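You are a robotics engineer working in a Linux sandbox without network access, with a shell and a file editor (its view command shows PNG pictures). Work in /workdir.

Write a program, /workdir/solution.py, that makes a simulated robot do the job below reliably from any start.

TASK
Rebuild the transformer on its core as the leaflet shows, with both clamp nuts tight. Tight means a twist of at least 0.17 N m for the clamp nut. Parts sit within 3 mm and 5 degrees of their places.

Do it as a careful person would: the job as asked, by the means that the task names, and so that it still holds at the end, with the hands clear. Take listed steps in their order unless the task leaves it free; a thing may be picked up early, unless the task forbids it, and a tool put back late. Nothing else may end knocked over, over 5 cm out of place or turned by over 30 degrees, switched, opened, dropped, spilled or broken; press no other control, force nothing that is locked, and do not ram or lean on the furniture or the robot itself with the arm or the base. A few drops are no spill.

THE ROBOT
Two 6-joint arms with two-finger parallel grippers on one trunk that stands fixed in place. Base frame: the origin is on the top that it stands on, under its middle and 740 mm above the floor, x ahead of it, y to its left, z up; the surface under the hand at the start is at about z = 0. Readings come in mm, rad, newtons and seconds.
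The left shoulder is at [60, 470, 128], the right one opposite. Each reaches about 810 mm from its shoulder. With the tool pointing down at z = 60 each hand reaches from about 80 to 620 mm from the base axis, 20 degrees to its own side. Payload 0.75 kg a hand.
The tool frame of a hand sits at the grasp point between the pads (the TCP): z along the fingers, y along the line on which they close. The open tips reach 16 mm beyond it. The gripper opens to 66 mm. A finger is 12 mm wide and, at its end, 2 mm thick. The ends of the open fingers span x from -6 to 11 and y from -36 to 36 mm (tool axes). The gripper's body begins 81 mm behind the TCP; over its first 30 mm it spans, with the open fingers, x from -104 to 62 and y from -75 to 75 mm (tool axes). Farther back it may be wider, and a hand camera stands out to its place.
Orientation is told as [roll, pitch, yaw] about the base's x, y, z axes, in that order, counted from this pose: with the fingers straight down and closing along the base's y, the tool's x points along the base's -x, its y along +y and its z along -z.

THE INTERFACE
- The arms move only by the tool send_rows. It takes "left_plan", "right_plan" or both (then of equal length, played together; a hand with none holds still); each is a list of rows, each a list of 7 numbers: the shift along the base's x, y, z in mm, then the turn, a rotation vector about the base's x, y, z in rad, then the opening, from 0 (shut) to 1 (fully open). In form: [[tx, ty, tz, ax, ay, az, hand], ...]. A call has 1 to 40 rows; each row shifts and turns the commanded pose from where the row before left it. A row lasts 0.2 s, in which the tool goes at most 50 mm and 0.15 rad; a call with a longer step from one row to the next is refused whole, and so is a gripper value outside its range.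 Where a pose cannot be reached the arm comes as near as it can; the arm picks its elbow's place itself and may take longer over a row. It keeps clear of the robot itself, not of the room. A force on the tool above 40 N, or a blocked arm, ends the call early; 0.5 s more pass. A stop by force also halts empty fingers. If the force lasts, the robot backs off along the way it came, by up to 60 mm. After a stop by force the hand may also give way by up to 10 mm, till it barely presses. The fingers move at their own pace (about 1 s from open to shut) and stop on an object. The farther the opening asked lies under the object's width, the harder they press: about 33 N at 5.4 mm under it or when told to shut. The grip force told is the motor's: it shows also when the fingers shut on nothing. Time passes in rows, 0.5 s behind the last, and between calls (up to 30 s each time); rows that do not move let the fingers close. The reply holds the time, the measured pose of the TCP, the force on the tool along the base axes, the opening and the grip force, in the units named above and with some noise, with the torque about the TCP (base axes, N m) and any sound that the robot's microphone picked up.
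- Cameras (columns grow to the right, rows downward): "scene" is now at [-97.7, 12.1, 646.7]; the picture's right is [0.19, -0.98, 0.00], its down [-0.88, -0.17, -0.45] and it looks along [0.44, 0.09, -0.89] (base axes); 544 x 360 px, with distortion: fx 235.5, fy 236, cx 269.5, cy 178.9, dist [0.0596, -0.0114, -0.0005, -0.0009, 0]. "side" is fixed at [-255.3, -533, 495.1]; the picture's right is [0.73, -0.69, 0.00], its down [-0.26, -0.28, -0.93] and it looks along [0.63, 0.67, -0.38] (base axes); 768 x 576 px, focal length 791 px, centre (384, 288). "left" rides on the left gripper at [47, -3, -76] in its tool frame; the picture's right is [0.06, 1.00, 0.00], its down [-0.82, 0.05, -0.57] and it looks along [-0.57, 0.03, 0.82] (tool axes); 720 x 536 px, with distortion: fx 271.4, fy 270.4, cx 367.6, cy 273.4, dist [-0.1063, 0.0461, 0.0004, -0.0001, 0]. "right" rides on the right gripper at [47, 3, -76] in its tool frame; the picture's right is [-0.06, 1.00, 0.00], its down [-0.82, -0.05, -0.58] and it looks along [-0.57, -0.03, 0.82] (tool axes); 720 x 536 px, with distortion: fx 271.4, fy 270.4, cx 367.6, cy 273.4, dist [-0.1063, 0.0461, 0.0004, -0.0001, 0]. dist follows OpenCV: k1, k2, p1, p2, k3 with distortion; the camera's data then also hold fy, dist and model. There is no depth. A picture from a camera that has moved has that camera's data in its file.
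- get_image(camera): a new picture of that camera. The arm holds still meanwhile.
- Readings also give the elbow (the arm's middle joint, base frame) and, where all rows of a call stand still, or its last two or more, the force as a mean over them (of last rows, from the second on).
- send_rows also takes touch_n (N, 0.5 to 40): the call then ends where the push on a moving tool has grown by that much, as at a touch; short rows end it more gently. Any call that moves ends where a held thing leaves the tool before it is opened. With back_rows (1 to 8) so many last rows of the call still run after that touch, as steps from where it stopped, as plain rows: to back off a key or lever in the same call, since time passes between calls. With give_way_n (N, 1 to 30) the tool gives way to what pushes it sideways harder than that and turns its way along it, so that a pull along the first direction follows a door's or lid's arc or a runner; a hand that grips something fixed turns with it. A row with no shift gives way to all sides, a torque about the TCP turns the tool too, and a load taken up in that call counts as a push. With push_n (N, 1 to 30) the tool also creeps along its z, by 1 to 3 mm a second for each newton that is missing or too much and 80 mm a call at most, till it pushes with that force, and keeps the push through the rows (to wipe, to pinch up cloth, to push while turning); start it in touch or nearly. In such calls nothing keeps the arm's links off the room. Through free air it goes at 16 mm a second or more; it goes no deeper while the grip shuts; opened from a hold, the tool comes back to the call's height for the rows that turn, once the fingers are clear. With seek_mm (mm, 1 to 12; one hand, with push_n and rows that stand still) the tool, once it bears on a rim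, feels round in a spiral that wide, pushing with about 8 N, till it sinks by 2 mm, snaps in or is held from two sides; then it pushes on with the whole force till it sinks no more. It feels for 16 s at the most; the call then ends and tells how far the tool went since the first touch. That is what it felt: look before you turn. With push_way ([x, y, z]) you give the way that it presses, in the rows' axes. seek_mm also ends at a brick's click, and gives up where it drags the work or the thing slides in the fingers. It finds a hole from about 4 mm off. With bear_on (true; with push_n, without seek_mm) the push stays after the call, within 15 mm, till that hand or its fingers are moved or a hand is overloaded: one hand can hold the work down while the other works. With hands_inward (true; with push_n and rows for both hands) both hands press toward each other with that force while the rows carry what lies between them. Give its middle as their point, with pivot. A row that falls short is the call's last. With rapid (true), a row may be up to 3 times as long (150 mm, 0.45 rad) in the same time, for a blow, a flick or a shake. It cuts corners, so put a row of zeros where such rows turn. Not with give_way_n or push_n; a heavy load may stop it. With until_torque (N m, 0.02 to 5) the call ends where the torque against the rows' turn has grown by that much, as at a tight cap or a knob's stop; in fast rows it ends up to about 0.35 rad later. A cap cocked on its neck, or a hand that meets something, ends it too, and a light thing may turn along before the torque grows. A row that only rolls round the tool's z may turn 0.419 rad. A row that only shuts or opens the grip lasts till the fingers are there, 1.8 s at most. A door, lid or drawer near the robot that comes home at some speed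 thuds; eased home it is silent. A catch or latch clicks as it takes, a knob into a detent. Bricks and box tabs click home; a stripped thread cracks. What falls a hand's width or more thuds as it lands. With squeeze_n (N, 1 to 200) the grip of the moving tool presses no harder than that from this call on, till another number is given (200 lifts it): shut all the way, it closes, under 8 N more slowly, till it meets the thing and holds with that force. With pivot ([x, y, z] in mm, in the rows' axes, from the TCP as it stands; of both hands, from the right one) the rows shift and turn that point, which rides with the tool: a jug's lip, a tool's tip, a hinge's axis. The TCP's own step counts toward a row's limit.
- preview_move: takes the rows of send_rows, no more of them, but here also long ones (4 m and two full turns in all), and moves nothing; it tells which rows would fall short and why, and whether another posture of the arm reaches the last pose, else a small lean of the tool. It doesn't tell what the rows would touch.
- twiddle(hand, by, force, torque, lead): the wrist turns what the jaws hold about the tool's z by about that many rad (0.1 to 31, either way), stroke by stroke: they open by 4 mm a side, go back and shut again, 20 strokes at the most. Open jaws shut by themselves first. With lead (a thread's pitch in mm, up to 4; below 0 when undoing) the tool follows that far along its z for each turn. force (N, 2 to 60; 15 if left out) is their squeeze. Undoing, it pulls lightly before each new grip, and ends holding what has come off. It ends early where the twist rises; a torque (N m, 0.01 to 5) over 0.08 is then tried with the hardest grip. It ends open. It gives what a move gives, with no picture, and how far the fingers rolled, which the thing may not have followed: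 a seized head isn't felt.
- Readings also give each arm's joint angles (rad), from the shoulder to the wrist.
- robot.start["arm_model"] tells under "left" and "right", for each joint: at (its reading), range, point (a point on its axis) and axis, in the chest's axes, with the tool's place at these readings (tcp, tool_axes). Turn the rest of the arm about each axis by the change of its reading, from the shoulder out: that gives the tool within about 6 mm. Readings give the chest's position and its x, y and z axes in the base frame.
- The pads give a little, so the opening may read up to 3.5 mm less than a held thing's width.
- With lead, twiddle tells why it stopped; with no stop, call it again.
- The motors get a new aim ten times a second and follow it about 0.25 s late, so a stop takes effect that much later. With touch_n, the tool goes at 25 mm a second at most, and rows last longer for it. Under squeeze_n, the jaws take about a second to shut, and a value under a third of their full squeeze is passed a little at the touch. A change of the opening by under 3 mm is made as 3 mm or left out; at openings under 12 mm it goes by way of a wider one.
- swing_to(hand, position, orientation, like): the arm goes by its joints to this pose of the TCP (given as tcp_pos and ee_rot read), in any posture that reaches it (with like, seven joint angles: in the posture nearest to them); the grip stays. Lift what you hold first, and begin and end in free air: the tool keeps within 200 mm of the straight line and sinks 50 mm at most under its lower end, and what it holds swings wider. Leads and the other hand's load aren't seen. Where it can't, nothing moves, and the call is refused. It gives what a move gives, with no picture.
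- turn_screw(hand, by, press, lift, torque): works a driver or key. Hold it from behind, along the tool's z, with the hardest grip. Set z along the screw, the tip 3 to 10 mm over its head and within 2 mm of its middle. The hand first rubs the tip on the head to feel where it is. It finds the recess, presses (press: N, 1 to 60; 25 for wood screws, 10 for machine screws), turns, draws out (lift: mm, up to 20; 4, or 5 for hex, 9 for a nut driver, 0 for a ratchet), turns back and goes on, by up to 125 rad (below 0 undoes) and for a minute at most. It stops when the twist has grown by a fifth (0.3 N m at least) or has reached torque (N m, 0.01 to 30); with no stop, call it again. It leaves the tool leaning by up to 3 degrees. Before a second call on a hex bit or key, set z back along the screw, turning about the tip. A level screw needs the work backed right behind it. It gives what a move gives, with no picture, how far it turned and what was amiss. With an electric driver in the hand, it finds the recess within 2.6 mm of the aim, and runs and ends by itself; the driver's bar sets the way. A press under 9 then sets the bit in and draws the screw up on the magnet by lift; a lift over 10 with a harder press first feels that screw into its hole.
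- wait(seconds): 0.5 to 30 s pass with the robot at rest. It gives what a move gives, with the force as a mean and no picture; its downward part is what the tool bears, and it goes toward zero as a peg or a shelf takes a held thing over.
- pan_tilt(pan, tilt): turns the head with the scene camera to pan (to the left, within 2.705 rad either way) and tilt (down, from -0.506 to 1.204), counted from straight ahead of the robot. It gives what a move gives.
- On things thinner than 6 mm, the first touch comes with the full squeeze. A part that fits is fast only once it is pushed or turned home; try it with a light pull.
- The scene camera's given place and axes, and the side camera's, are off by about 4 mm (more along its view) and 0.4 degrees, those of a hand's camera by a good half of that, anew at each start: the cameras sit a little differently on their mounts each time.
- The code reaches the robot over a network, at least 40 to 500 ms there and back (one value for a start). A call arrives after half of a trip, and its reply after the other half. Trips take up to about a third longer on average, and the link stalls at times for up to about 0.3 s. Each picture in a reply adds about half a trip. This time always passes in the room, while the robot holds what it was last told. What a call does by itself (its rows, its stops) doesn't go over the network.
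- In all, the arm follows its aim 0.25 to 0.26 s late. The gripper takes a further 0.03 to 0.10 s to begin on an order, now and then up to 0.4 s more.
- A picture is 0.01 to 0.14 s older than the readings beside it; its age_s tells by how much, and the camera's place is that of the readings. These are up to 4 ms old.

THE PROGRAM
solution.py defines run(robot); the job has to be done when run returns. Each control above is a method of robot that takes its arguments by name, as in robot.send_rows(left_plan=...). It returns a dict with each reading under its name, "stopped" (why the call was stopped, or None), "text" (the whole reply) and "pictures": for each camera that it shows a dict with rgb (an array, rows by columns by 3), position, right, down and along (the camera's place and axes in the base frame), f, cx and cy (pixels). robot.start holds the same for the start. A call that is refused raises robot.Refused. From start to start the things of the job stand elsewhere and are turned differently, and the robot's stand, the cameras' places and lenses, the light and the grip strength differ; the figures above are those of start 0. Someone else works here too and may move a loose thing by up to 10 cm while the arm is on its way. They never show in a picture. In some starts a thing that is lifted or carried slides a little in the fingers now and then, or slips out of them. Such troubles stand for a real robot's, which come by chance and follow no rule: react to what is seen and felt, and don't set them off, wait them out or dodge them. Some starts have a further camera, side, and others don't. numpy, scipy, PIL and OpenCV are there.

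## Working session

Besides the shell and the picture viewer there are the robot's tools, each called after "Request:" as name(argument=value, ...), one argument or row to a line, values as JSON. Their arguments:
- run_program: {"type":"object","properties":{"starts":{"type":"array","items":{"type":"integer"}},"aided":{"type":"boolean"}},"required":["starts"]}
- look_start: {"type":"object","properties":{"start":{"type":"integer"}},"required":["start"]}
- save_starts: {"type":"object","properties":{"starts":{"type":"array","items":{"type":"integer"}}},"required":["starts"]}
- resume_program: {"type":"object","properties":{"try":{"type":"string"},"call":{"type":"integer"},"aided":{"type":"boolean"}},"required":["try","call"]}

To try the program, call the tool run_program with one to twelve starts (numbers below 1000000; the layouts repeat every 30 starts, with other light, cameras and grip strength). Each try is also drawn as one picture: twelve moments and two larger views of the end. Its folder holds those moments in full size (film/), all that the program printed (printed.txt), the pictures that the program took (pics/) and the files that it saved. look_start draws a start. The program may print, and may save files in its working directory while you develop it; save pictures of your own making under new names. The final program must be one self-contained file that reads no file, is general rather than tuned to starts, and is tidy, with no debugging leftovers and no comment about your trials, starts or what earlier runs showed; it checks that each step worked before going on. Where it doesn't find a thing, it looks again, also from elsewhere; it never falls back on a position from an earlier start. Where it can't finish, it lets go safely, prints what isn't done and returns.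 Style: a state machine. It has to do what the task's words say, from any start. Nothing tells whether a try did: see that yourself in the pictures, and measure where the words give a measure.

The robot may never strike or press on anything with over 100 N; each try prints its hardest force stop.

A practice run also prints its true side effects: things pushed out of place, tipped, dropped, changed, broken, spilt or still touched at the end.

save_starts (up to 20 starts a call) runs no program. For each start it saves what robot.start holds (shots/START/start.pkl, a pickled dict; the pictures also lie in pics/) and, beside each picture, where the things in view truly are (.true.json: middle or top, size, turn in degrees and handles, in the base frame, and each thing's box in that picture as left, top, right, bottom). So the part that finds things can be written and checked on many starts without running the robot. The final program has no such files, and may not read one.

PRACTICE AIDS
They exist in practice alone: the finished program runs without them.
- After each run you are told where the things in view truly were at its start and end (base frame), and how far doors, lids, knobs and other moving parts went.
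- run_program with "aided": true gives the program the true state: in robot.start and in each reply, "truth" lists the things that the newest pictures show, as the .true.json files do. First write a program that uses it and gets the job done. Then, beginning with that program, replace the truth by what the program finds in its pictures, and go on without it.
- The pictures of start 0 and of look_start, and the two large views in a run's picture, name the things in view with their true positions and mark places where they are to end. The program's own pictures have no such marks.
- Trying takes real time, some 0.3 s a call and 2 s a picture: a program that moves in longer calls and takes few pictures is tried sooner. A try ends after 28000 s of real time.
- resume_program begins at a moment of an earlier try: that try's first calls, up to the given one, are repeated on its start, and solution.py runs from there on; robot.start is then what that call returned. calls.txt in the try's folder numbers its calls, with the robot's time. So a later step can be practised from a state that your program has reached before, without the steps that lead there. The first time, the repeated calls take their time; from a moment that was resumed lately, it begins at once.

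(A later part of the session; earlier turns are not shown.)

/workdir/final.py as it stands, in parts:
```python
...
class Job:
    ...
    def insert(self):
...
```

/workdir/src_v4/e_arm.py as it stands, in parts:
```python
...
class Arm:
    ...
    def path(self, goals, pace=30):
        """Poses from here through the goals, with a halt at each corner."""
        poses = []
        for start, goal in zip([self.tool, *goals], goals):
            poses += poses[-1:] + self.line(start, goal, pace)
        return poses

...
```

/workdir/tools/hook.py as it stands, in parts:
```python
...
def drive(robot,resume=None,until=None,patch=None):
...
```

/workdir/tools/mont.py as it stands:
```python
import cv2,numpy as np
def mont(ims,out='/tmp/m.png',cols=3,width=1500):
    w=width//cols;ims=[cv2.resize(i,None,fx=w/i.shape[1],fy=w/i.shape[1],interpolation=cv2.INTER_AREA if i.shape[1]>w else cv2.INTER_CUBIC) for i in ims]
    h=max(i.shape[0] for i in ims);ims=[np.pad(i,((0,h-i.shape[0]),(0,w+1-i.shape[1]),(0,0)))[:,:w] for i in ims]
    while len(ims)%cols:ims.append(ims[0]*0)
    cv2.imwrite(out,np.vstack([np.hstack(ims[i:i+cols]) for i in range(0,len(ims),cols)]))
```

```bash
cd /workdir && sed -n 1480,1967p solution.py
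```

```text
        return [seat for seat in SEATS if all(part.seat != seat for part in self.world.parts)]

    def nuts_on(self):
        return [nut for nut in self.world.nuts if nut.seat]

    # ------------------------------------------------------------ ways through the air

    def travel(self, arm, goal):
        """Up, across and down to a pose, by the lowest way that keeps clear of everything."""
        load = self.world.load(arm)
        cloud, hand = self.world.obstacles([load]), hand_shape(round(max(arm.opening, 66 * arm.grip)))

        def gap(T):
            if not load:
                return hand.clearance(T, cloud)
            held = T @ load.riding
            return min(hand.clearance(T, cloud), load.shape.clearance(held, cloud), load.shape.lowest(held))

        here, routes = arm.tool, []
        levels = ((65, 0), (110, 0), (165, 0), (205, 0), (205, 0.25), (240, 0.25))
        for z, inward in levels[2 if self.world.missing() else 0:]:
            up, over = (arm.within_reach(at_height(T, max(z, T[2, 3]))) for T in (here, goal))
            drawn = [shifted(T, inward * (arm.chain.shoulder - T[:3, 3]) * (1, 1, 0)) for T in (up, over)]
            corners = [up, *drawn, over] if inward else [up, over]
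            routes.append((-min(gap(T) for a, b in zip(corners, corners[1:]) for T in arm.line(a, b, 20)), corners))
            if routes[-1][0] < -20:
                break
        corners = cheapest(routes)[1]
        corners = [T for T, end in zip(corners, [here, *[None] * (len(corners) - 2), goal])
                   if end is None or abs(T[2, 3] - end[2, 3]) > 3]
        arm.move(*corners, goal)
        if norm(arm.tool[:3, 3] - goal[:3, 3]) > 50:
            raise Trouble(f"the {arm.side} hand doesn't get there")

    def make_room(self, arm):
        """Park all arms but this one."""
        for other in self.world.arms:
            goal = tool_pose((330, 0.96 * other.chain.shoulder[1], 230), 0)
            if other is not arm and norm(other.tool[:3, 3] - goal[:3, 3]) > 40:
                self.travel(other, goal)

    def look_from(self, arm, point, back, z, turn=0.0):
        """Take the hand, turned away from the line to its shoulder, to where it sees a point from so far back."""
        centre = arm.chain.shoulder[:2]
        yaw = math.atan2(*(point[:2] - centre)[::-1]) + turn
        way = point[:2] - back * np.array([math.cos(yaw), math.sin(yaw)]) - centre
        arm.grip = 1.0
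        self.make_room(arm)
        goal = tool_pose((*centre + unit(way) * np.clip(norm(way), 220, 525), z), yaw)
        cloud = self.world.obstacles()
        while hand_shape(66).clearance(arm.within_reach(goal), cloud) < 15 and goal[2, 3] < 240:
            goal = shifted(goal, 15 * UP)
        self.travel(arm, goal)
        return arm.view()

    def nearest_arm(self, point):
        return min(self.world.arms, key=lambda arm: norm(point[:2] - arm.chain.shoulder[:2]))

    # ------------------------------------------------------------ finding and planning

    def survey(self):
        self.make_room(None)
        self.world.survey_from_head()
        return State.PLAN

    def search(self):
        """Look for what is missing with a hand's camera: where it was last, on the core, then all over the table."""
        world = self.world
        places = [world.missing()[0].pose[:2, 3], world.core.pose[:2, 3], *np.array(SEARCH_PLACES)]
        if self.searched >= len(places):
            return State.FINISH
        place = places[self.searched]
        arm = self.nearest_arm(place)
        view = self.look_from(arm, place, 70, 200)
        if self.searched == 1 and world.core.found:
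            self.search_seat(arm, view)
        world.survey_from_hand(arm, view)
        self.searched += 1
        return State.PLAN

    def search_seat(self, arm, view):
        """A missing part may have dropped into the seat that it was meant for."""
        seat = self.open_seats()[0]
        part = next((thing for thing in self.world.missing() if thing.kind == seat.kind), None)
        if part:
            self.locate(arm, self.world.core, view=view)
            errors = (3, 3, (seat.entry - seat.z) / 4 + 2, 4, 4, 0 if part.kind == "nut" else 5)
            T, part.lie = self.core_seen @ flat_pose(seat.x, 0, 0, seat.z), part.kind
            seen = self.world.sight_near(arm, view, part, T, freedoms(T, errors), 0.5)
            if seen is not None:
                part.carrier, part.riding = self.world.core, inverse(self.core_seen) @ seen
                part.found, part.fallen = True, False
                self.judge(part, seat)

    def plan(self):
        world, planner, seats = self.world, self.planner, self.open_seats()
        missing = [thing.kind for thing in world.missing()]
        slack = [nut for nut in sorted(self.nuts_on(), key=lambda nut: (not nut.is_high, nut.tries))
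                 if (nut.is_high if seats else not nut.tight) and nut.tries < MOST_NUT_TRIES]
        self.misses, self.searched = 0, self.searched if missing else 0
        if self.trip and world.load(self.trip.arm):
            arm, part, grasp = self.trip[1:4]
            self.trip = planner.relay(part, arm, takes=[(0, arm, grasp)]) or self.trip._replace(seat=None, target=None)
            return State.FINISH if self.trip.target is None or self.troubles > MOST_TROUBLES else State.SET_DOWN
        if self.troubles >= MOST_TROUBLES or not (seats or slack):
            return State.FINISH
        if missing and (self.searched < 6 or "core" in missing or seats[0].kind in missing):
            return State.SEARCH
        if not all(arm.calibrated for arm in world.arms):
            return State.CALIBRATE
        if any(part.found and part.fallen for part in world.parts):
            return State.IDENTIFY
        misplaced = planner.misfit(world.core, [world.core.pose])[0] > MOST_MISFIT
        self.trip = planner.slide_trip(world.core) if misplaced else None
        self.trip = self.trip or (planner.nut_trip(slack[0]) if slack else planner.next_trip(seats[0]))
        return State.TAKE if self.trip else State.FINISH

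    def calibrate(self):
        """Look at a large thing with the wrist turned this way and that, to learn an arm's errors."""
        world = self.world
        arm = [arm for arm in world.arms if not arm.calibrated][-1]
        marks = [thing for thing in world.loose() if thing.found and thing.kind not in ("shunt", "nut")]
        marks.sort(key=lambda t: max(norm((t.pose[:3, 3] - arm.chain.shoulder)[:2]), 500) - 170 * (t is world.core))
        good = 0
        for back, z, turn in ((50, 180, 0), (30, 165, 1.5), (30, 165, -1.5), (130, 165, 0)):
            view = self.look_from(arm, marks[0].pose[:3, 3], back, z, turn)
            near = [mark for mark in marks if norm(mark.pose[:2, 3] - arm.tool[:2, 3]) < 200][:2]
            good += any([world.sight(arm, view, mark) is not None for mark in near])
        if good < 3:
            marks[0].lose()
            raise Trouble(f"the {marks[0].kind} isn't where it was")
        arm.calibrated = True
        return State.PLAN

    def identify(self):
        """See from three sides which way up a part has fallen."""
        part = next(part for part in self.world.parts if part.found and part.fallen)
        arm, place, guesses = self.nearest_arm(part.pose[:3, 3]), part.pose[:3, 3], None
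        for back, turn in ((0, 0), (35, 1.4), (35, -1.4)):
            guesses = self.world.weigh_lies(arm, self.look_from(arm, place, back, 75, turn), part, guesses)
            place = guesses[0][2][:3, 3]
        merit, lie, T = guesses[0]
        if merit < 3 * GOOD_FIT[part.kind]:
            part.lose(fallen=True)
            raise Trouble(f"the {part.kind} can't be made out")
        part.lay((*T[:2, 3], yaw_of(T)), (1.5, 1.5, 0.04), arm.index, arm.camera_twists)
        part.lie, part.fallen, part.inspected = lie, False, True
        return State.PLAN

    # ------------------------------------------------------------ taking and bringing nearer

    def locate(self, arm, thing, errors=SEATED_ERRORS, view=None):
        """A close look at a thing that rests on the table or on the core."""
        world, view = self.world, view or arm.view()
        if thing is world.core:
            seen = self.core_seen = world.sight_core(arm, view)
        elif thing.carrier:
            expected = self.locate(arm, world.core, view=view) @ thing.riding
            seen = world.sight_near(arm, view, thing, expected, freedoms(expected, errors))
            if seen is not None:
                thing.riding = inverse(self.core_seen) @ seen
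        else:
            seen = world.sight(arm, view, thing)
        if seen is None:
            thing.lose()
            raise Trouble(f"the {thing.kind} isn't where it was")
        return seen

    def pinch(self, arm, thing, goal, point, tolerance):
        """Bring the open fingers to their goal round a thing, and shut them."""
        arm.nudge(goal, point, tolerance, 1.1)
        if norm(apply(goal, point) - apply(arm.tool, point)) > 4 or not arm.close(self.trip.grasp.width):
            if not thing.carrier:
                thing.lose(fallen=True)
            raise Trouble(f"the fingers don't get hold of the {thing.kind}")

    def take(self):
        _, arm, thing, grasp, _, seat, sliding = self.trip
        self.make_room(arm)
        planned = thing.pose
        above = top_of(thing) - apply(grasp.pose, (0, 0, TIP))[2]
        over = lambda T, z: shifted(T @ grasp.pose, z * UP)
        arm.grip = grasp.opening / 66
        self.travel(arm, over(planned, above + 50))
        first = self.locate(arm, thing)
        change = difference(first, planned)
        was_inspected, thing.inspected = thing.inspected, True
        if not was_inspected and (norm(change[:2]) > 6 or abs(change[5]) > 0.2):
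            return State.PLAN
        arm.move(over(first, above + 10))
        seen = self.locate(arm, thing)
        if norm(difference(seen, first)[:2]) > 3.5:
            thing.stir(10)
            raise Trouble(f"the {thing.kind} has moved")
        for _ in range(3):
            arm.move(over(seen, above + 4))
            if norm(apply(arm.tool, PAD)[:2] - apply(over(seen, 0), PAD)[:2]) < 2:
                break
        arm.move(over(seen, 3))
        thing.stir()
        self.pinch(arm, thing, over(seen, 0), PAD, 0.6 if seat else 1.2)
        thing.doubts = 0
        if sliding:
            return State.SLIDE
        thing.carrier, thing.riding, thing.inspected = arm, inverse(grasp.pose), False
        if thing.seat:
            return State.RUN_NUT
        return State.CARRY if seat else State.SET_DOWN

    def leave(self, arm, thing, T):
        """Let go of a thing that stands on the table at about this pose. A tipped one falls over."""
        arm.relax()
        thing.lay((*T[:2, 3], yaw_of(T)), (2.5, 2.5, 0.05), arm.index[:6], arm.camera_twists[:6])
        thing.inspected = True
        if T[2, 2] < 0.9:
            arm.open(self.trip.grasp.width + 7)
            arm.move(arm.tool @ pose((0, 0, -30)), pace=8)
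            thing.lose(fallen=True)
        else:
            arm.open(self.trip.grasp.opening)
        arm.move(shifted(arm.tool, (top_of(thing) + 15) * UP))

    def slide(self):
        """Drag a thing that is too heavy to be lifted where it stands."""
        arm, thing, grasp, target = self.trip[1:5]
        goal = at_height(target @ grasp.pose, arm.tool[2, 3])
        thing.found = False
        for _ in range(10):
            error = difference(goal, arm.tool)
            if norm(error[:2]) < 5 and abs(error[5]) < 0.07:
                break
            arm.move(goal, pace=8)
        self.leave(arm, thing, arm.tool @ inverse(grasp.pose))
        self.locate(arm, thing)
        return State.PLAN

    def set_down(self):
        arm, part, target = self.trip.arm, self.trip.thing, self.trip.target
        over = lambda z: shifted(target, z * UP) @ inverse(part.riding)
        height = lambda: part.shape.lowest(part.pose)
        self.travel(arm, over(30))
        self.look_in_hand(arm, arm.view())
        arm.move(over(12))
        arm.move(over(2))
        arm.sink(lambda: height() + 1.5)
        if height() > 6:
            self.look_in_hand(arm, arm.view())
        if height() > 6:
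            raise Trouble(f"the {part.kind} doesn't get down to the table")
        self.leave(arm, part, part.pose)
        return State.PLAN if part.found else State.SURVEY

    # ------------------------------------------------------------ fitting

    def look_in_hand(self, arm, view):
        """See how the part sits in the fingers. It has slid only if that fits clearly better, and never upward."""
        part = self.world.load(arm)
        fit, slid = (self.world.fit_near(arm, view, part, part.pose, freedoms(arm.tool @ pose(PAD), errors))
                     for errors in (KEPT_ERRORS if part.inspected else TAKEN_ERRORS, SLID_ERRORS))
        if slid.score > max(fit.score + 0.1, 0.55) and slid.pose[2, 3] < part.pose[2, 3] + 1:
            fit = slid
        if fit.score > 0.45:
            part.riding, part.inspected = inverse(arm.tool) @ fit.pose, True

    def look_at_work(self, arm):
        """The core and the part in the hand, from one picture."""
        view = arm.view()
        self.locate(arm, self.world.core, view=view)
        self.look_in_hand(arm, view)

    def on_core(self, part):
        return inverse(self.core_seen) @ part.pose

    def over_seat(self, z):
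        """The tool's pose that holds the part in line with its seat, with its underside at this height."""
        return self.core_seen @ at_height(self.trip.target, z) @ inverse(self.trip.thing.riding)

    def carry(self):
        _, arm, part, grasp, _, seat, _ = self.trip
        fitting = self.planner.fitting(arm, inverse(part.riding), grasp.opening, seat, self.world.obstacles([part]))
        if not fitting:
            raise Trouble(f"the {part.kind} can't be brought over its seat")
        self.trip = self.trip._replace(target=fitting[1])
        self.core_seen = self.world.core.pose
        self.travel(arm, self.over_seat(max(seat.entry + 26, STUD_TOP + 14)))
        self.look_at_work(arm)
        arm.move(self.over_seat(seat.entry + 14))
        return State.ALIGN

    def centre(self, tolerance, offset=(0, 0)):
        """Bring the part in line with its seat, at whatever height it is."""
        arm, part = self.trip.arm, self.trip.thing
        goal = shifted(self.over_seat(self.on_core(part)[2, 3]), self.core_seen[:3, :2] @ offset)
        arm.nudge(goal, part.riding[:3, 3], tolerance, math.inf, 8)

    def align(self):
        arm, part, seat = self.trip.arm, self.trip.thing, self.trip.seat
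        self.look_at_work(arm)
        arm.move(self.over_seat(seat.entry + 7))
        arm.nudge(self.over_seat(seat.entry + 4), part.riding[:3, 3], 0.6)
        self.look_at_work(arm)
        return State.INSERT

    def insert(self):
        arm, part, seat = self.trip.arm, self.trip.thing, self.trip.seat
        height = lambda: self.on_core(part)[2, 3]
        self.world.core.stir()
        arm.sink(lambda: height() - max(seat.entry - 3.5, seat.z + 0.3),
                 lambda: height() > seat.entry + 0.8 and self.centre(0.4, ENTRY_OFFSETS[self.misses]))
        if part.kind == "nut":
            self.look_at_work(arm)
            if self.judge(part, seat):
                part.gap = THREAD_LENGTH
                return State.RUN_NUT
        if part.kind == "nut" or height() > max(seat.entry - 2.5, seat.z + 2):
            self.misses += 1
            if self.misses == len(ENTRY_OFFSETS):
                raise Trouble(f"the {part.kind} doesn't go on")
            print(f"the {part.kind} rests on the rim")
            arm.relax()
            arm.move(shifted(arm.tool, (seat.entry + 9 - height()) * UP))
            return State.ALIGN
        for _ in range(10):
            if height() < seat.z + 2:
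                break
            arm.move(self.over_seat(max(height() - 10, seat.z)))
        arm.sink(lambda: height() - seat.z - 0.3)
        if height() > seat.z + 3:
            self.look_at_work(arm)
        if height() > seat.z + 3:
            raise Trouble(f"the {part.kind} sticks {height() - seat.z:.0f} mm over its seat")
        arm.relax()
        if part.kind in ("shunt", "yoke"):
            self.centre(0.6)
        return self.let_go(self.trip.target)

    def let_go(self, riding):
        arm, part, grasp = self.trip[1:4]
        part.carrier, part.riding = self.world.core, riding
        self.world.core.stir()
        arm.open(grasp.opening)
        arm.move(at_height(arm.tool, riding[2, 3] + TIP + 45))
        return State.CHECK

    def judge(self, part, seat):
        """Count a part as seated if it lies well within what is allowed; a nut has only to be on its stud."""
        T = part.riding if part.carrier is self.world.core else self.on_core(part)
        offset, height, turn = norm(T[:2, 3] - (seat.x, 0)), T[2, 3] - seat.z, wrap(yaw_of(T), math.pi)
        if part.kind == "nut":
            seated = offset < 1.5 and T[2, 3] < STUD_TOP - 1.2
        else:
            seated = offset < 2.1 and abs(height) < 2.4 and math.hypot(turn, lean_of(T)) < rad(4)
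        part.seat = seat if seated else None
        if seated and part.carrier is self.world.core:
            part.riding = flat_pose(*T[:2, 3], yaw_of(T), T[2, 3] if part.kind == "nut" else seat.z)
        return seated

    def check(self):
        """See that the part lies in its seat; one that doesn't will be taken up again."""
        arm, part, seat = self.trip.arm, self.trip.thing, self.trip.seat
        if part.seat:
            self.locate_nut(arm, part)
            part.tight &= not part.is_high
        else:
            self.locate(arm, part)
        if not self.judge(part, seat):
            raise Trouble(f"the {part.kind} doesn't lie in its seat")
        return State.PLAN

    # ------------------------------------------------------------ the nuts

    def locate_nut(self, arm, nut):
        """The turns tell a nut's height better than the camera does, unless it hasn't followed them."""
        nut.carrier, nut.riding = self.world.core, nut.on_stud
        seen = self.locate(arm, nut, ON_STUD_ERRORS)
        rise = nut.riding[2, 3] - nut.on_stud[2, 3]
        nut.gap += rise - np.clip(rise, -1.6, 1.6)
        return seen

    def regrip(self, arm, nut, roll, tips):
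        """Let go of the nut, roll the wrist above it, and take it again with the fingertips so far over the bar."""
        def around(T, z):
            upright = tool_pose((0, 0, 0), yaw_of(arm.tool @ pose(axes=DOWN)))
            return shifted(upright, T[:3, 3] + z * UP - apply(upright, GRIP_POINT))

        rolled = arm.rolled + roll
        arm.relax()
        self.world.core.stir(2)
        arm.open(44)
        arm.move(around(self.core_seen @ nut.on_stud, 18))
        arm.roll(rolled - arm.rolled)
        seen = self.locate_nut(arm, nut)
        arm.move(around(seen, tips + 2.5))
        self.pinch(arm, nut, around(seen, tips), GRIP_POINT, 0.5)
        nut.carrier, nut.riding = arm, inverse(arm.tool) @ seen

    def run_nut(self):
        """Turn the nut down stroke by stroke till just short of the bar, which one nut alone would cock."""
        arm, nut = self.trip.arm, self.trip.thing
        nut.tries += 1
        for _ in range(12):
            left, room, start = (nut.gap - 0.2) * 2 * math.pi / PITCH, ROLL_LIMIT - arm.rolled, arm.rolled
            stopped = min(room, left) > 0.1 and arm.roll(min(room, left), until_torque=0.1)
            nut.gap -= (arm.rolled - start) * PITCH / (2 * math.pi)
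            if nut.gap < 2 and (stopped or left < room):
                arm.relax()
                alone = any(other.is_high for other in self.world.nuts if other is not nut)
                return self.let_go(nut.on_stud) if alone else State.TIGHTEN
            self.regrip(arm, nut, -ROLL_LIMIT - arm.rolled, 3.3)
        raise Trouble("the nut doesn't run down")

    def is_centred(self, arm, nut):
        """Where the pads slip on a nut, the hand wanders off its middle."""
        return abs(apply(inverse(arm.tool), (self.core_seen @ nut.on_stud)[:3, 3])[0] - GRIP_POINT[0]) < 2.5

    def turn_to(self, arm, nut, twist):
        """Turn the nut on in short strokes till it has resisted three of them with this twist."""
        resisted = 0
        for stroke in range(50):
            if stroke == 0 or arm.rolled > ROLL_LIMIT - 0.2 or not self.is_centred(arm, nut):
                self.regrip(arm, nut, -1.5 - arm.rolled, 3.3)
            arm.roll(0.2, pace=0.1, rest=4)
            resisted += arm.twist - WRIST_FRICTION > twist
            if resisted == 3:
                return
        raise Trouble(f"the nut doesn't hold {twist} N m")

    def turn_pressed(self, arm, nut):
        """Turn the nut on while the fingertips hold the bar down and so take the load off it. Gives the angle."""
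        closing = yaw_of(inverse(self.core_seen) @ arm.tool) + QUARTER
        self.regrip(arm, nut, wrap(closing - PRESSED_FROM + arm.rolled, QUARTER) - arm.rolled, 0.8)
        arm.press(BAR_PUSH)
        start = arm.rolled
        for _ in range(5):
            if self.is_centred(arm, nut):
                arm.roll((PRESSED_FROM - PRESSED_TO) / 5, pace=0.1, rest=3)
        return arm.rolled - start

    def tighten(self):
        """A weak grip barely gives the twist that is asked for, so some pressed strokes add to it."""
        arm, nut = self.trip.arm, self.trip.thing
        self.turn_to(arm, nut, SNUG_TWIST)
        turned = 0
        for _ in range(4):
            if turned < PRESSED_TURN:
                turned += self.turn_pressed(arm, nut)
        self.turn_to(arm, nut, TIGHT_TWIST)
        nut.tight, nut.gap = True, 0.0
        arm.relax()
        return self.let_go(nut.on_stud)

    # ------------------------------------------------------------ troubles and the end

    def recover(self):
        """Take the hands straight up. A part that is still held goes along, but for a nut on its stud."""
        for arm in self.world.arms:
            part = self.world.load(arm)
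            if part and part.seat:
                part.carrier, part.riding = self.world.core, part.on_stud
            elif part and not arm.width:
                part.lose(fallen=True)
            if arm.tool[2, 3] < 170:
                arm.relax()
                if not self.world.load(arm):
                    arm.open(min(66, max(arm.opening + 6, self.trip.grasp.opening if self.trip else 0)))
                arm.move(at_height(arm.tool, 190))
        self.world.core.stir()
        return State.SURVEY

    def finish(self):
        """Lower whatever is still held till it rests, let go, and take the hands clear."""
        for arm in self.world.arms:
            part = self.world.load(arm)
            if part:
                with suppress(Trouble):
                    arm.sink(lambda: part.shape.lowest(part.pose) + 1.5)
                self.leave(arm, part, part.pose)
        self.make_room(None)
        return State.END

    def report(self):
        undone = [f"the {seat.kind} isn't fitted" for seat in self.open_seats()]
        undone += ["a nut isn't tight" for nut in self.nuts_on() if not nut.tight]
        print("Not done: " + "; ".join(undone) if undone else "Done: all parts are seated and both nuts are tight.")


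def run(robot):
    Job(robot).run()
```

```bash
cd /workdir && cat tools/build.sh && ls src && wc -l runs/043_start52/calls.txt runs/043_start60/calls.txt && head -5 runs/043_start60/calls.txt | cut -c1-400 && cat tools/calls.py && ls runs/043_start60/pics | wc -l
```

```text
#!/bin/bash
cd /workdir && cat src/*.py | python -c "import sys;print(sys.stdin.read().rstrip())" > final.py && python -m py_compile final.py && wc final.py && awk 'length>120' final.py
a_geometry.py
b_shapes.py
c_fit.py
c_zfind.py
d_chain.py
e_arm.py
f_world.py
g_plan.py
h_job.py
  880 runs/043_start52/calls.txt
  831 runs/043_start60/calls.txt
 1711 total
1 5.0 s send_rows
2 8.4 s send_rows
3 8.5 s get_image
4 18.9 s send_rows
5 19.0 s get_image
import sys;sys.path.insert(0,'/workdir/tools')
from dev import *
np.set_printoptions(suppress=True,linewidth=200,precision=2)
L=[x for x in readlog('/workdir/runs/'+sys.argv[1]) if x[0]!='note']
for n in range(int(sys.argv[2]),int(sys.argv[3])+1):
    k,kw,r=L[n]
    if k!='send_rows':print(n,k,kw);continue
    h=[a for a in kw if a.endswith('plan')][0][:-5];P=np.array(kw[h+'_plan'])
    print(n,h,len(P),'rows sum',P[:,:6].sum(0),'->',r[h+'_tcp_pos'],r[h+'_ee_rot'],'F',r[h+'_force'],'q',np.delete(r[h+'_joint angles'],2),r['stopped'],extra(r))
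    if len(sys.argv)>4:print(P)
216
```

```bash
cd /workdir && cat tools/hook.py && cat tools/dev.py | head -80 && tail -c 300 src/g_plan.py | cat -A | tail -4
```

```text
"""Development wrapper: logs, overlays and checkpoints round the job."""
import lib,time
from lib import *
np.set_printoptions(suppress=True,linewidth=200,precision=2)
import builtins
DEV=[]
def print(*a,**k):
    if not DEV:DEV.append(open('dev.txt','w'))
    builtins.print(*a,file=DEV[0],flush=True)
def both(*a,**k):
    print('!!',*a);builtins.print('c%d'%G['robot'].n,*a)
lib.print=both
K=np.array([1,1,1,57.3,57.3,57.3])
G=dict(n=0,robot=None,job=None,t0=time.time())
NAME={id(s):k for k,s in SHAPES.items()}
_search=lib.search
def search(view,shape,T,free,others=(),attached=(),**k):
    f=_search(view,shape,T,free,others,attached,**k);G['n']+=1
    name=NAME.get(id(shape)) or [k for k,s in SHAPES.items() if s.edges.shape==shape.edges.shape and s.solids[0][1]==shape.solids[0][1]+0] or 'fingers'
    if not isinstance(name,str):name=name[0]
    cv2.imwrite('v%03d_%s.jpg'%(G['n'],name.replace(' ','')),draw(view,[f]))
    pickle.dump((G['n'],G['robot'].n,name,view.camera,T,free,[(NAME.get(id(s),s),P) for s,P in others],[(NAME.get(id(s),s),P) for s,P in attached],f.pose,f.score),G['fits']);G['fits'].flush()
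    print('    v%03d c%d %s s%.2f n%d chi%.0f'%(G['n'],G['robot'].n,name,f.score,f.count,f.amounts@f.amounts),(difference(f.pose,T)*K).round(1))
    return f
lib.search=search
def wrapm(cls,name,after):
    fn=getattr(cls,name)
    def w(self,*a,**k):
        n=G['robot'].n;r=fn(self,*a,**k);after(self,r,G['robot'].n-n,*a,**k);return r
    setattr(cls,name,w)
F=lambda a:np.round(a.reply[a.side+'_force']).astype(int)
wrapm(Arm,'move',lambda a,r,n,*g,**k:print('    move',g[-1][:3,3].round().astype(int),'err',(difference(g[-1],a.tool)*K).round(1),'F',F(a),[e for e in extra(a.reply) if 'so far' not in e] or ''))
wrapm(Arm,'nudge',lambda a,r,n,g,p,*x,**k:print('    nudge',r,n,'calls',(apply(g,p)-apply(a.tool,p)).round(2),(difference(g,a.tool)*K)[3:].round(1)))
def tr(a):
    t=a.reply.get('truth') or []
    return ' '.join('%s %d/%d/%d'%(x['name'][-3:],x['centre'][2],x['yaw'],x['tilt']) for x in t if x['name'][-3:] in('nut','ore','bar') and x['centre'][2]>20)
wrapm(Job,'regrip',lambda j,r,n,a,nut,*x:print('    nut on core',j.on_core(nut)[:3,3].round(2),'gap %.2f'%nut.gap))
def off(a):
    j=G['job'];p=j.world.load(a)
    return (difference(j.on_core(p),j.trip.target)*K).round(1) if p and j.trip.seat and j.trip.target is not None else a.tool[:3,3].round(1)
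wrapm(Arm,'dip',lambda a,r,n,d:print('    dip %.1f'%r,off(a),'F',F(a)))
wrapm(Arm,'roll',lambda a,r,n,*x,**k:print('    roll',np.round(x,2),'STOP' if r else '','at %.2f'%a.rolled,a.tool[:3,3].round(1),'F',F(a),'tw %.2f lead %.3f'%(a.twist,abs(a.chain.solve(a.aim)[5]-a.q[5])),tr(a),'op',a.opening,[e for e in extra(a.reply) if 'so far' not in e and 'stopped in' not in e] or ''))
wrapm(Arm,'press',lambda a,r,n,f:print('    press',n,'calls',a.tool[:3,3].round(1),'F',F(a),'lead',((a.chain.solve(a.aim)-a.q)*1000).round(),'tilt',np.degrees(a.tool[2,:2]).round(1)))
wrapm(Arm,'close',lambda a,r,n,w:print('    closed',r,a.opening,a.reply[a.side+'_finger_force']))
wrapm(Job,'look_at_work',lambda j,r,n,a:print('    part vs seat',off(a)))
wrapm(Job,'judge',lambda j,r,n,p,s:print('    judge',p.kind,r,(difference(p.riding if p.carrier is j.world.core else j.on_core(p),flat_pose(s.x,0,0,s.z))*K)[:3].round(1)))
wrapm(World,'weigh_lies',lambda w,r,n,*a:print('    lies',[(round(m,2),l,T[:3,3].round(1).tolist(),round(np.degrees(yaw_of(T)))) for m,l,T in r]))
def quick(job):
    def run_nut(self):
        _, arm, nut, _, _, seat, _ = self.trip
        arm.roll(ROLL_LIMIT-arm.rolled,until_torque=0.1);self.regrip(arm,nut,-ROLL_LIMIT-arm.rolled,3.3);arm.roll(2.8,until_torque=0.1);nut.tight=True;nut.gap=0;arm.relax()
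        return self.let_go(nut.on_stud)
    Job.run_nut=run_nut;Nut.is_high=False;lib.MOST_TROUBLES=6
def attach(job,robot):
    job.world.robot=robot
    for a in job.world.arms:a.robot=robot
def drive(robot,resume=None,until=None,patch=None):
    robot=G['robot']=Log(robot);G['fits']=open('fits.pkl','wb')
    if resume:
        job,robot.n=pickle.load(open('/workdir/runs/%s.pkl'%resume,'rb'));attach(job,robot)
        for t in (job.world.leaflet,job.world.core,*job.world.parts):t.__dict__.pop('shape',0);t.__dict__.setdefault('lie',t.kind);t.__dict__.setdefault('fallen',False);t.__dict__.setdefault('tight',False)
        for a in job.world.arms:a.read(robot.start);a.__dict__.setdefault('free_trim',np.zeros(6));a.roll_sign=np.sign(a.chain.axes[5]@a.chain.tool[:3,2])
    else: job=Job(robot)
    G['job']=job
    if patch:patch(job)
    while job.state is not State.END and not (until and until(job)):
        t=job.trip
        if job.state.name not in('PLAN',):
            attach(job,None)
            st=job.world.stand;pickle.dump((job,robot.n),open('ck%d_%s.pkl'%(robot.n,job.state.name),'wb'));attach(job,robot)
        print('==',job.state.name,'call',robot.n,'%.0fs'%(time.time()-G['t0']),'t=%.0f'%max(a.reply['t'] for a in job.world.arms),(t.arm.side,t.thing.lie,'slide'*t.sliding,t.thing.pose[:2,3].round(),'lean %.0f'%np.degrees(lean_of(t.grasp.pose)),'seat' if t.seat else t.target[:2,3].round(),'%.1f'%t.cost) if job.state.name=='TAKE' else '')
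        job.advance()
    job.report();builtins.print('real %.0f s'%(time.time()-G['t0']))
    return job
def nyaw(j):
    arm=j.trip.arm;S=j.core_seen@pose((j.trip.seat.x,0,104));T=arm.reply.get('truth') or []
    ny=[t['yaw'] for t in T if 'nut' in t['name'] and norm(np.array(t['centre'])-S[:3,3])<25];c=[t['yaw'] for t in T if 'core' in t['name']]
    return (ny[0]-c[0]+720)%360 if ny and c else -1
def wander(j):
    return apply(inverse(j.trip.arm.tool),(j.core_seen@j.trip.thing.on_stud)[:3,3])[0]-GRIP_POINT[0]
_roll=Arm.roll;G['rolls']=[]
def roll(a,*x,**k):
    j=G['job'];r0=a.rolled;y0=nyaw(j) if j.state.name=='TIGHTEN' else 0;r=_roll(a,*x,**k)
    if j.state.name=='TIGHTEN' and k.get('pace'):G['rolls'].append('%d:%.2f'%(nyaw(j),a.twist)+('S%.0f'%np.degrees(a.rolled-r0) if r else ''))
    return r
Arm.roll=roll
def stroke(j,r,n,a,nut,*x):
    print('  STROKE',a.side,'sq%.0f'%a.reply[a.side+'_finger_force'],x or 'pressed',' '.join(G['rolls']),'w%.1f'%wander(j),'z%.1f'%apply(inverse(j.core_seen),apply(a.tool,GRIP_POINT))[2],'%d calls'%n);G['rolls'].clear()
wrapm(Job,'turn_to',stroke)
wrapm(Job,'turn_pressed',stroke)
import numpy as np, pickle, os, time
from scipy.spatial.transform import Rotation as Rot
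R0=np.diag([-1.,1,-1])
def rmat(rpy): return Rot.from_euler('xyz',rpy).as_matrix()@R0
class Log:
    """Wraps the robot and records every call."""
    def __init__(s,robot,name='log.pkl'):
        s.r=robot;s.start=robot.start;s.Refused=robot.Refused;s.f=open(name,'wb');s.n=0
        pickle.dump(('start',{},robot.start),s.f)
    def note(s,*a): pickle.dump(('note',a,{}),s.f);s.f.flush()
    def __getattr__(s,k):
        fn=getattr(s.r,k)
        def call(**kw):
            r=fn(**kw);s.n+=1
            pickle.dump((k,kw,r),s.f);s.f.flush();return r
        return call
def readlog(run):
    f=open(run if run.endswith('.pkl') else run+'/log.pkl','rb');o=[]
    while True:
        try:o.append(pickle.load(f))
        except EOFError:return o
def extra(r):
    return [l for l in r['text'].split('\n') if not l.startswith(('left_','right_','chest','head pan','t:')) and 'joints allow' not in l]
class Simple:
    def __init__(s,robot):
        s.r=robot;st=robot.start;s.last=st
        s.cmd={h:[np.array(st[h+'_tcp_pos']),rmat(st[h+'_ee_rot'])] for h in('left','right')}
    def go(s,h,p,R,op=1,step=35,rest=1,**kw):
        p=np.array(p,float)
        if np.ndim(R)==1:R=rmat(R)
        d=p-s.cmd[h][0]; a=Rot.from_matrix(R@s.cmd[h][1].T).as_rotvec()
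        n=int(max(1,np.ceil(np.linalg.norm(d)/step),np.ceil(np.linalg.norm(a)/0.14)))
        r=s.r.send_rows(**{h+'_plan':[[*(d/n),*(a/n),op]]*n+[[0]*6+[op]]*rest},**kw)
        s.cmd[h]=[p,R];s.last=r
        e=extra(r)
        if e or r['stopped']:print(h,p,r['stopped'],e)
        return r
class Kin:
    def __init__(s,model):
        k=[0,1,3,4,5,6]
        s.at=np.array(model['at'])[k];s.ax=np.array(model['axis'])[k];s.ax/=np.linalg.norm(s.ax,axis=1)[:,None]
        s.pt=np.array(model['point'])[k]+[0,0,128];s.p0=np.array(model['tcp'])+[0,0,128.]
        u,_,v=np.linalg.svd(np.array(model['tool_axes']).T);s.R0=u@v
    def fk(s,q,jac=False):
        R=np.eye(3);t=np.zeros(3);A=[];P=[]
        for a,p,d in zip(s.ax,s.pt,q-s.at):
            A.append(R@a);P.append(R@p+t)
            Q=Rot.from_rotvec(a*d).as_matrix();t=t+R@(p-Q@p);R=R@Q
        p=R@s.p0+t;R=R@s.R0
        if jac:
            A=np.array(A);return p,R,np.vstack([np.cross(A,p-np.array(P)).T,A.T])
        return p,R
    def ik(s,p,R,q):
        q=np.array(q,float)
        for i in range(30):
            a,B,J=s.fk(q,True);e=np.r_[p-a,Rot.from_matrix(R@B.T).as_rotvec()]
            d=np.linalg.solve(J,e);q=q+d*min(1,0.3/max(abs(d).max(),1e-9))
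            if abs(d).max()<1e-7:break
        return q
def jq(r,h): return np.array(r[h+'_joint angles'])[[0,1,3,4,5,6]]
            return None$
        _, trip, blocking, swept = best$
        return self.relay(blocking[0], trip.arm, [swept]) if blocking else trip$
$
```

```bash
cd /workdir && cat > solution.py <<'E'
import sys; sys.path.insert(0,'/workdir/tools')
from hook import *
def run(robot): drive(robot)
E
cat tools/lib.py | head -20
```

```text
import glob,sys
sys.path.insert(0,'/workdir/tools')
from common import *
from dev import *
from mont import mont
for _f in sorted(glob.glob('/workdir/src/*.py')):
    exec(compile(open(_f).read(),_f,'exec'))
def draw(view,fits,scale=1,box=None,g=0.6):
    im=gain(view.rgb,g)
    if box is None: box=(0,0,*view.size)
    if box=='auto':
        px=np.vstack([(f.outline if hasattr(f,'outline') else f).pixels for f in fits]); lo=np.maximum(px.min(0)-15,0).astype(int);hi=np.minimum(px.max(0)+15,view.size).astype(int);box=(*lo,*(hi-lo))
    x,y,w,h=box
    if scale>20: scale=scale/max(w,h)
    im=cv2.resize(im[y:y+h,x:x+w],None,fx=scale,fy=scale,interpolation=cv2.INTER_CUBIC)
    for f in fits:
        if hasattr(f,'outline'):
            if not f.count: continue
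            px=view.project(apply(f.pose,f.outline.local));sup=f.support if len(f.support)==len(px) else np.zeros(len(px))
        else: px=f.pixels;sup=np.ones(len(px))
```

Request:
run_program(
  starts=[52,60],
  aided=true,
)

```text
start 52: the program ran to its end; ended at 1183 s after 804 calls; force stops 0; side effects: none; picture: runs/044_start52/film.png
truly, at the start (base frame, mm): transformer core middle [313.0, 40.0, 53.0], turned -120.0 degrees; bare winding middle [362.0, 355.0, 10.0], turned -96.0 degrees; taped winding middle [285.0, -241.0, 10.0], turned 89.0 degrees; iron yoke middle [148.0, 201.0, 8.0], turned 105.0 degrees; clamp bar middle [427.0, -37.0, 5.0], turned 91.0 degrees; small iron shunt middle [335.0, -145.0, 5.0], turned 154.0 degrees; small iron shunt middle [187.0, -38.0, 5.0], turned 169.0 degrees; clamp nut middle [166.0, 47.0, 7.0], turned 104.0 degrees; clamp nut middle [157.0, -152.0, 7.0], turned -140.0 degrees; leaflet middle [569.0, 50.0, 133.0], turned -91.0 degrees
truly, at the end (base frame, mm): transformer core middle [311.0, 43.0, 53.0], turned -118.0 degrees; bare winding middle [311.0, 42.0, 33.0], turned -118.0 degrees; taped winding middle [310.0, 43.0, 61.0], turned -118.0 degrees; iron yoke middle [310.0, 43.0, 79.0], turned 63.0 degrees; clamp bar middle [311.0, 43.0, 92.0], turned 62.0 degrees; small iron shunt middle [323.0, 63.0, 47.0], turned 62.0 degrees; small iron shunt middle [300.0, 20.0, 47.0], turned 62.0 degrees; clamp nut middle [279.0, -18.0, 104.0], turned 44.0 degrees; clamp nut middle [342.0, 103.0, 104.0], turned 155.0 degrees
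c804 Done: all parts are seated and both nuts are tight.
real 1276 s

start 60: the program ran to its end; ended at 1192 s after 840 calls; force stops 0; side effects: none; picture: runs/044_start60/film.png
truly, at the start (base frame, mm): transformer core middle [378.0, 6.0, 53.0], turned -99.0 degrees; bare winding middle [185.0, 239.0, 10.0], turned -40.0 degrees; taped winding middle [203.0, 6.0, 10.0], turned 174.0 degrees; iron yoke middle [364.0, 213.0, 8.0], turned -132.0 degrees; clamp bar middle [468.0, 90.0, 5.0], turned -90.0 degrees; small iron shunt middle [260.0, 122.0, 5.0], turned 100.0 degrees; small iron shunt middle [440.0, -139.0, 5.0], turned -158.0 degrees; clamp nut middle [443.0, -211.0, 7.0], turned 48.0 degrees; clamp nut middle [257.0, -84.0, 7.0], turned -138.0 degrees; leaflet middle [665.0, 39.0, 133.0], turned -89.0 degrees
truly, at the end (base frame, mm): transformer core middle [356.0, 26.0, 53.0], turned -97.0 degrees; bare winding middle [356.0, 27.0, 33.0], turned -97.0 degrees; taped winding middle [356.0, 26.0, 61.0], turned 83.0 degrees; iron yoke middle [356.0, 26.0, 79.0], turned 83.0 degrees; clamp bar middle [357.0, 26.0, 92.0], turned -97.0 degrees; small iron shunt middle [353.0, 1.0, 47.0], turned 83.0 degrees; small iron shunt middle [359.0, 50.0, 47.0], turned -97.0 degrees; clamp nut middle [365.0, 93.0, 104.0], turned -87.0 degrees; clamp nut middle [348.0, -42.0, 104.0], turned -178.0 degrees
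c840 Done: all parts are seated and both nuts are tight.
real 1350 s
```

```bash
cd /workdir && cp final.py solution.py && cmp solution.py final_v1.py && for s in 52 60; do echo "=== $s"; grep -E "STROKE|!!|== (RUN_NUT|TIGHTEN)" runs/044_start$s/dev.txt | cut -c1-330; done
```

```text
=== 52
== RUN_NUT call 336 467s t=506 
== RUN_NUT call 492 690s t=735 
== TIGHTEN call 569 823s t=859 
  STROKE left sq20 (0.145,) 103:0.04 92:0.07 80:0.04 69:0.00 58:0.02 46:0.02 35:0.06 28:0.14 24:0.10 24:0.15 22:0.22 21:0.15 20:0.19 20:0.16 w-4.7 z99.7 36 calls
  STROKE left sq20 pressed 10:0.24 359:0.24 348:0.29 337:0.24 326:0.28 w0.9 z96.0 16 calls
  STROKE left sq20 pressed 316:0.14 306:0.20 295:0.29 284:0.24 273:0.18 w0.0 z96.0 20 calls
  STROKE left sq20 (0.17,) 273:0.10 273:0.17 273:0.16 273:0.16 273:0.16 273:0.11 273:0.15 273:0.24 273:0.06 273:0.14 273:0.16 273:0.17 273:0.23 273:0.14 273:0.18 w-0.2 z102.9 39 calls
== RUN_NUT call 697 1085s t=1040 
== TIGHTEN call 698 1087s t=1041 
  STROKE right sq20 (0.145,) 269:0.13 269:0.16 269:0.09 269:0.17 269:0.20 w0.2 z101.8 18 calls
  STROKE right sq20 pressed 260:0.17 249:0.20 237:0.19 227:0.23 216:0.25 w1.0 z95.5 21 calls
  STROKE right sq20 pressed 206:0.19 195:0.22 184:0.20 173:0.17 162:0.19 w1.2 z95.5 19 calls
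  STROKE right sq20 (0.17,) 162:0.19 162:0.12 162:0.18 162:0.15 162:0.09 162:0.14 162:0.15 162:0.17 162:0.18 162:0.18 w2.0 z100.5 43 calls
!! Done: all parts are seated and both nuts are tight.
=== 60
== RUN_NUT call 322 431s t=450 
== RUN_NUT call 443 631s t=642 
== TIGHTEN call 532 776s t=778 
  STROKE left sq20 (0.145,) 203:0.08 191:0.01 179:0.05 168:0.10 157:0.06 146:0.06 134:0.07 124:0.07 120:0.11 119:0.14 119:0.16 118:0.12 118:0.16 117:0.14 117:0.13 117:0.16 w-2.3 z101.3 36 calls
  STROKE left sq21 pressed 107:0.11 96:0.10 85:0.12 74:0.07 63:0.16 w-0.2 z94.9 18 calls
  STROKE left sq20 pressed 53:0.10 42:0.09 32:0.13 20:0.11 9:0.10 w1.0 z94.8 20 calls
  STROKE left sq20 (0.17,) 9:0.07 9:0.13 9:0.13 9:0.08 9:0.11 9:0.05 9:0.10 9:0.17 9:0.07 9:0.11 9:0.11 9:0.10 9:0.10 9:0.09 9:0.13 9:0.22 9:0.05 9:0.09 9:0.03 9:0.06 9:0.05 9:0.11 9:0.08 9:0.18 9:0.08 9:0.15 9:0.07 9:0.10 9:0.14 9:0.16 9:0.11 9:0.09 9:0.09 9:0.11 9:0.15 9:0.14 9:0.10 9:0.09 9:0.09 9:0.13 9:0.12 9:0.19 w-4.6 z10
== RUN_NUT call 753 1203s t=1078 
== TIGHTEN call 754 1205s t=1079 
  STROKE right sq20 (0.145,) 27:0.14 27:0.16 27:0.13 26:0.17 26:0.16 w1.5 z99.5 32 calls
  STROKE right sq20 pressed 17:0.19 6:0.16 355:0.24 344:0.24 333:0.23 w1.5 z95.1 17 calls
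  STROKE right sq20 pressed 323:0.16 312:0.13 301:0.17 290:0.19 279:0.15 w0.6 z95.0 16 calls
  STROKE right sq20 (0.17,) 279:0.19 279:0.12 279:0.19 279:0.20 w0.4 z99.7 16 calls
!! Done: all parts are seated and both nuts are tight.
```

```bash
cd /workdir && for d in runs/04[0-2]_* runs/03[5-9]_*; do f=$d/dev.txt; [ -f $f ] && echo "$d $(grep -o 'closed True.*' $f | awk '{s+=$4;n++} END{if(n)printf "%.1f",s/n}')"; done | sort -k2 -n | awk '{printf "%s:%s  ",$1,$2}' | sed 's/runs\///g'; echo; grep -l squeeze_n tools/*.py runs/*/solution.py 2>/dev/null | head; ls runs/044_start60 | grep ck | tr '\n' ' '
```

```text
042_start42:21.0  041_start17:21.1  035_start21:21.8  037_start21:21.9  036_start21:22.1  038_start21:22.1  039_start21:22.1  040_start21:22.1  042_start46:22.9  041_start23:23.0  041_start7:23.1  042_start51:24.0  041_start12:24.6  041_start2:26.9  041_start0:27.3  041_start4:28.0  041_start27:28.2  041_start26:28.3  041_start25:28.5  041_start1:29.0  041_start5:29.0  042_start1:29.1  042_start48:29.9  042_start49:29.9  042_start44:33.0  042_start45:33.0  042_start47:33.0  042_start5:33.0  042_start50:33.0  039_start14:33.1  042_start43:33.1  
runs/041_start0/solution.py
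runs/041_start1/solution.py
runs/041_start12/solution.py
runs/041_start17/solution.py
runs/041_start2/solution.py
runs/041_start23/solution.py
runs/041_start25/solution.py
runs/041_start26/solution.py
runs/041_start27/solution.py
runs/041_start4/solution.py
ck0_SURVEY.pkl ck100_INSERT.pkl ck114_CHECK.pkl ck115_TAKE.pkl ck11_CALIBRATE.pkl ck124_SET_DOWN.pkl ck134_TAKE.pkl ck147_CARRY.pkl ck150_ALIGN.pkl ck159_INSERT.pkl ck177_CHECK.pkl ck178_TAKE.pkl ck187_CARRY.pkl ck190_ALIGN.pkl ck196_INSERT.pkl ck20_TAKE.pkl ck212_CHECK.pkl ck213_TAKE.pkl ck221_CARRY.pkl ck224_ALIGN.pkl ck232_INSERT.pkl ck262_CHECK.pkl ck263_TAKE.pkl ck271_CARRY.pkl ck274_ALIGN.pkl ck281_INSERT.pkl ck292_CHECK.pkl ck293_TAKE.pkl ck309_CARRY.pkl ck30_SLIDE.pkl ck312_ALIGN.pkl ck315_INSERT.pkl ck322_RUN_NUT.pkl ck397_CHECK.pkl ck398_TAKE.pkl ck3_CALIBRATE.pkl ck406_SET_DOWN.pkl ck415_TAKE.pkl ck427_CARRY.pkl ck42_TAKE.pkl ck430_ALIGN.pkl ck435_INSERT.pkl ck443_RUN_NUT.pkl ck51_CARRY.pkl ck532_TIGHTEN.pkl ck54_ALIGN.pkl ck62_INSERT.pkl ck742_CHECK.pkl ck743_TAKE.pkl ck753_RUN_NUT.pkl ck754_TIGHTEN.pkl ck81_CHECK.pkl ck82_TAKE.pkl ck838_CHECK.pkl ck839_FINISH.pkl ck92_CARRY.pkl ck95_ALIGN.pkl 
```

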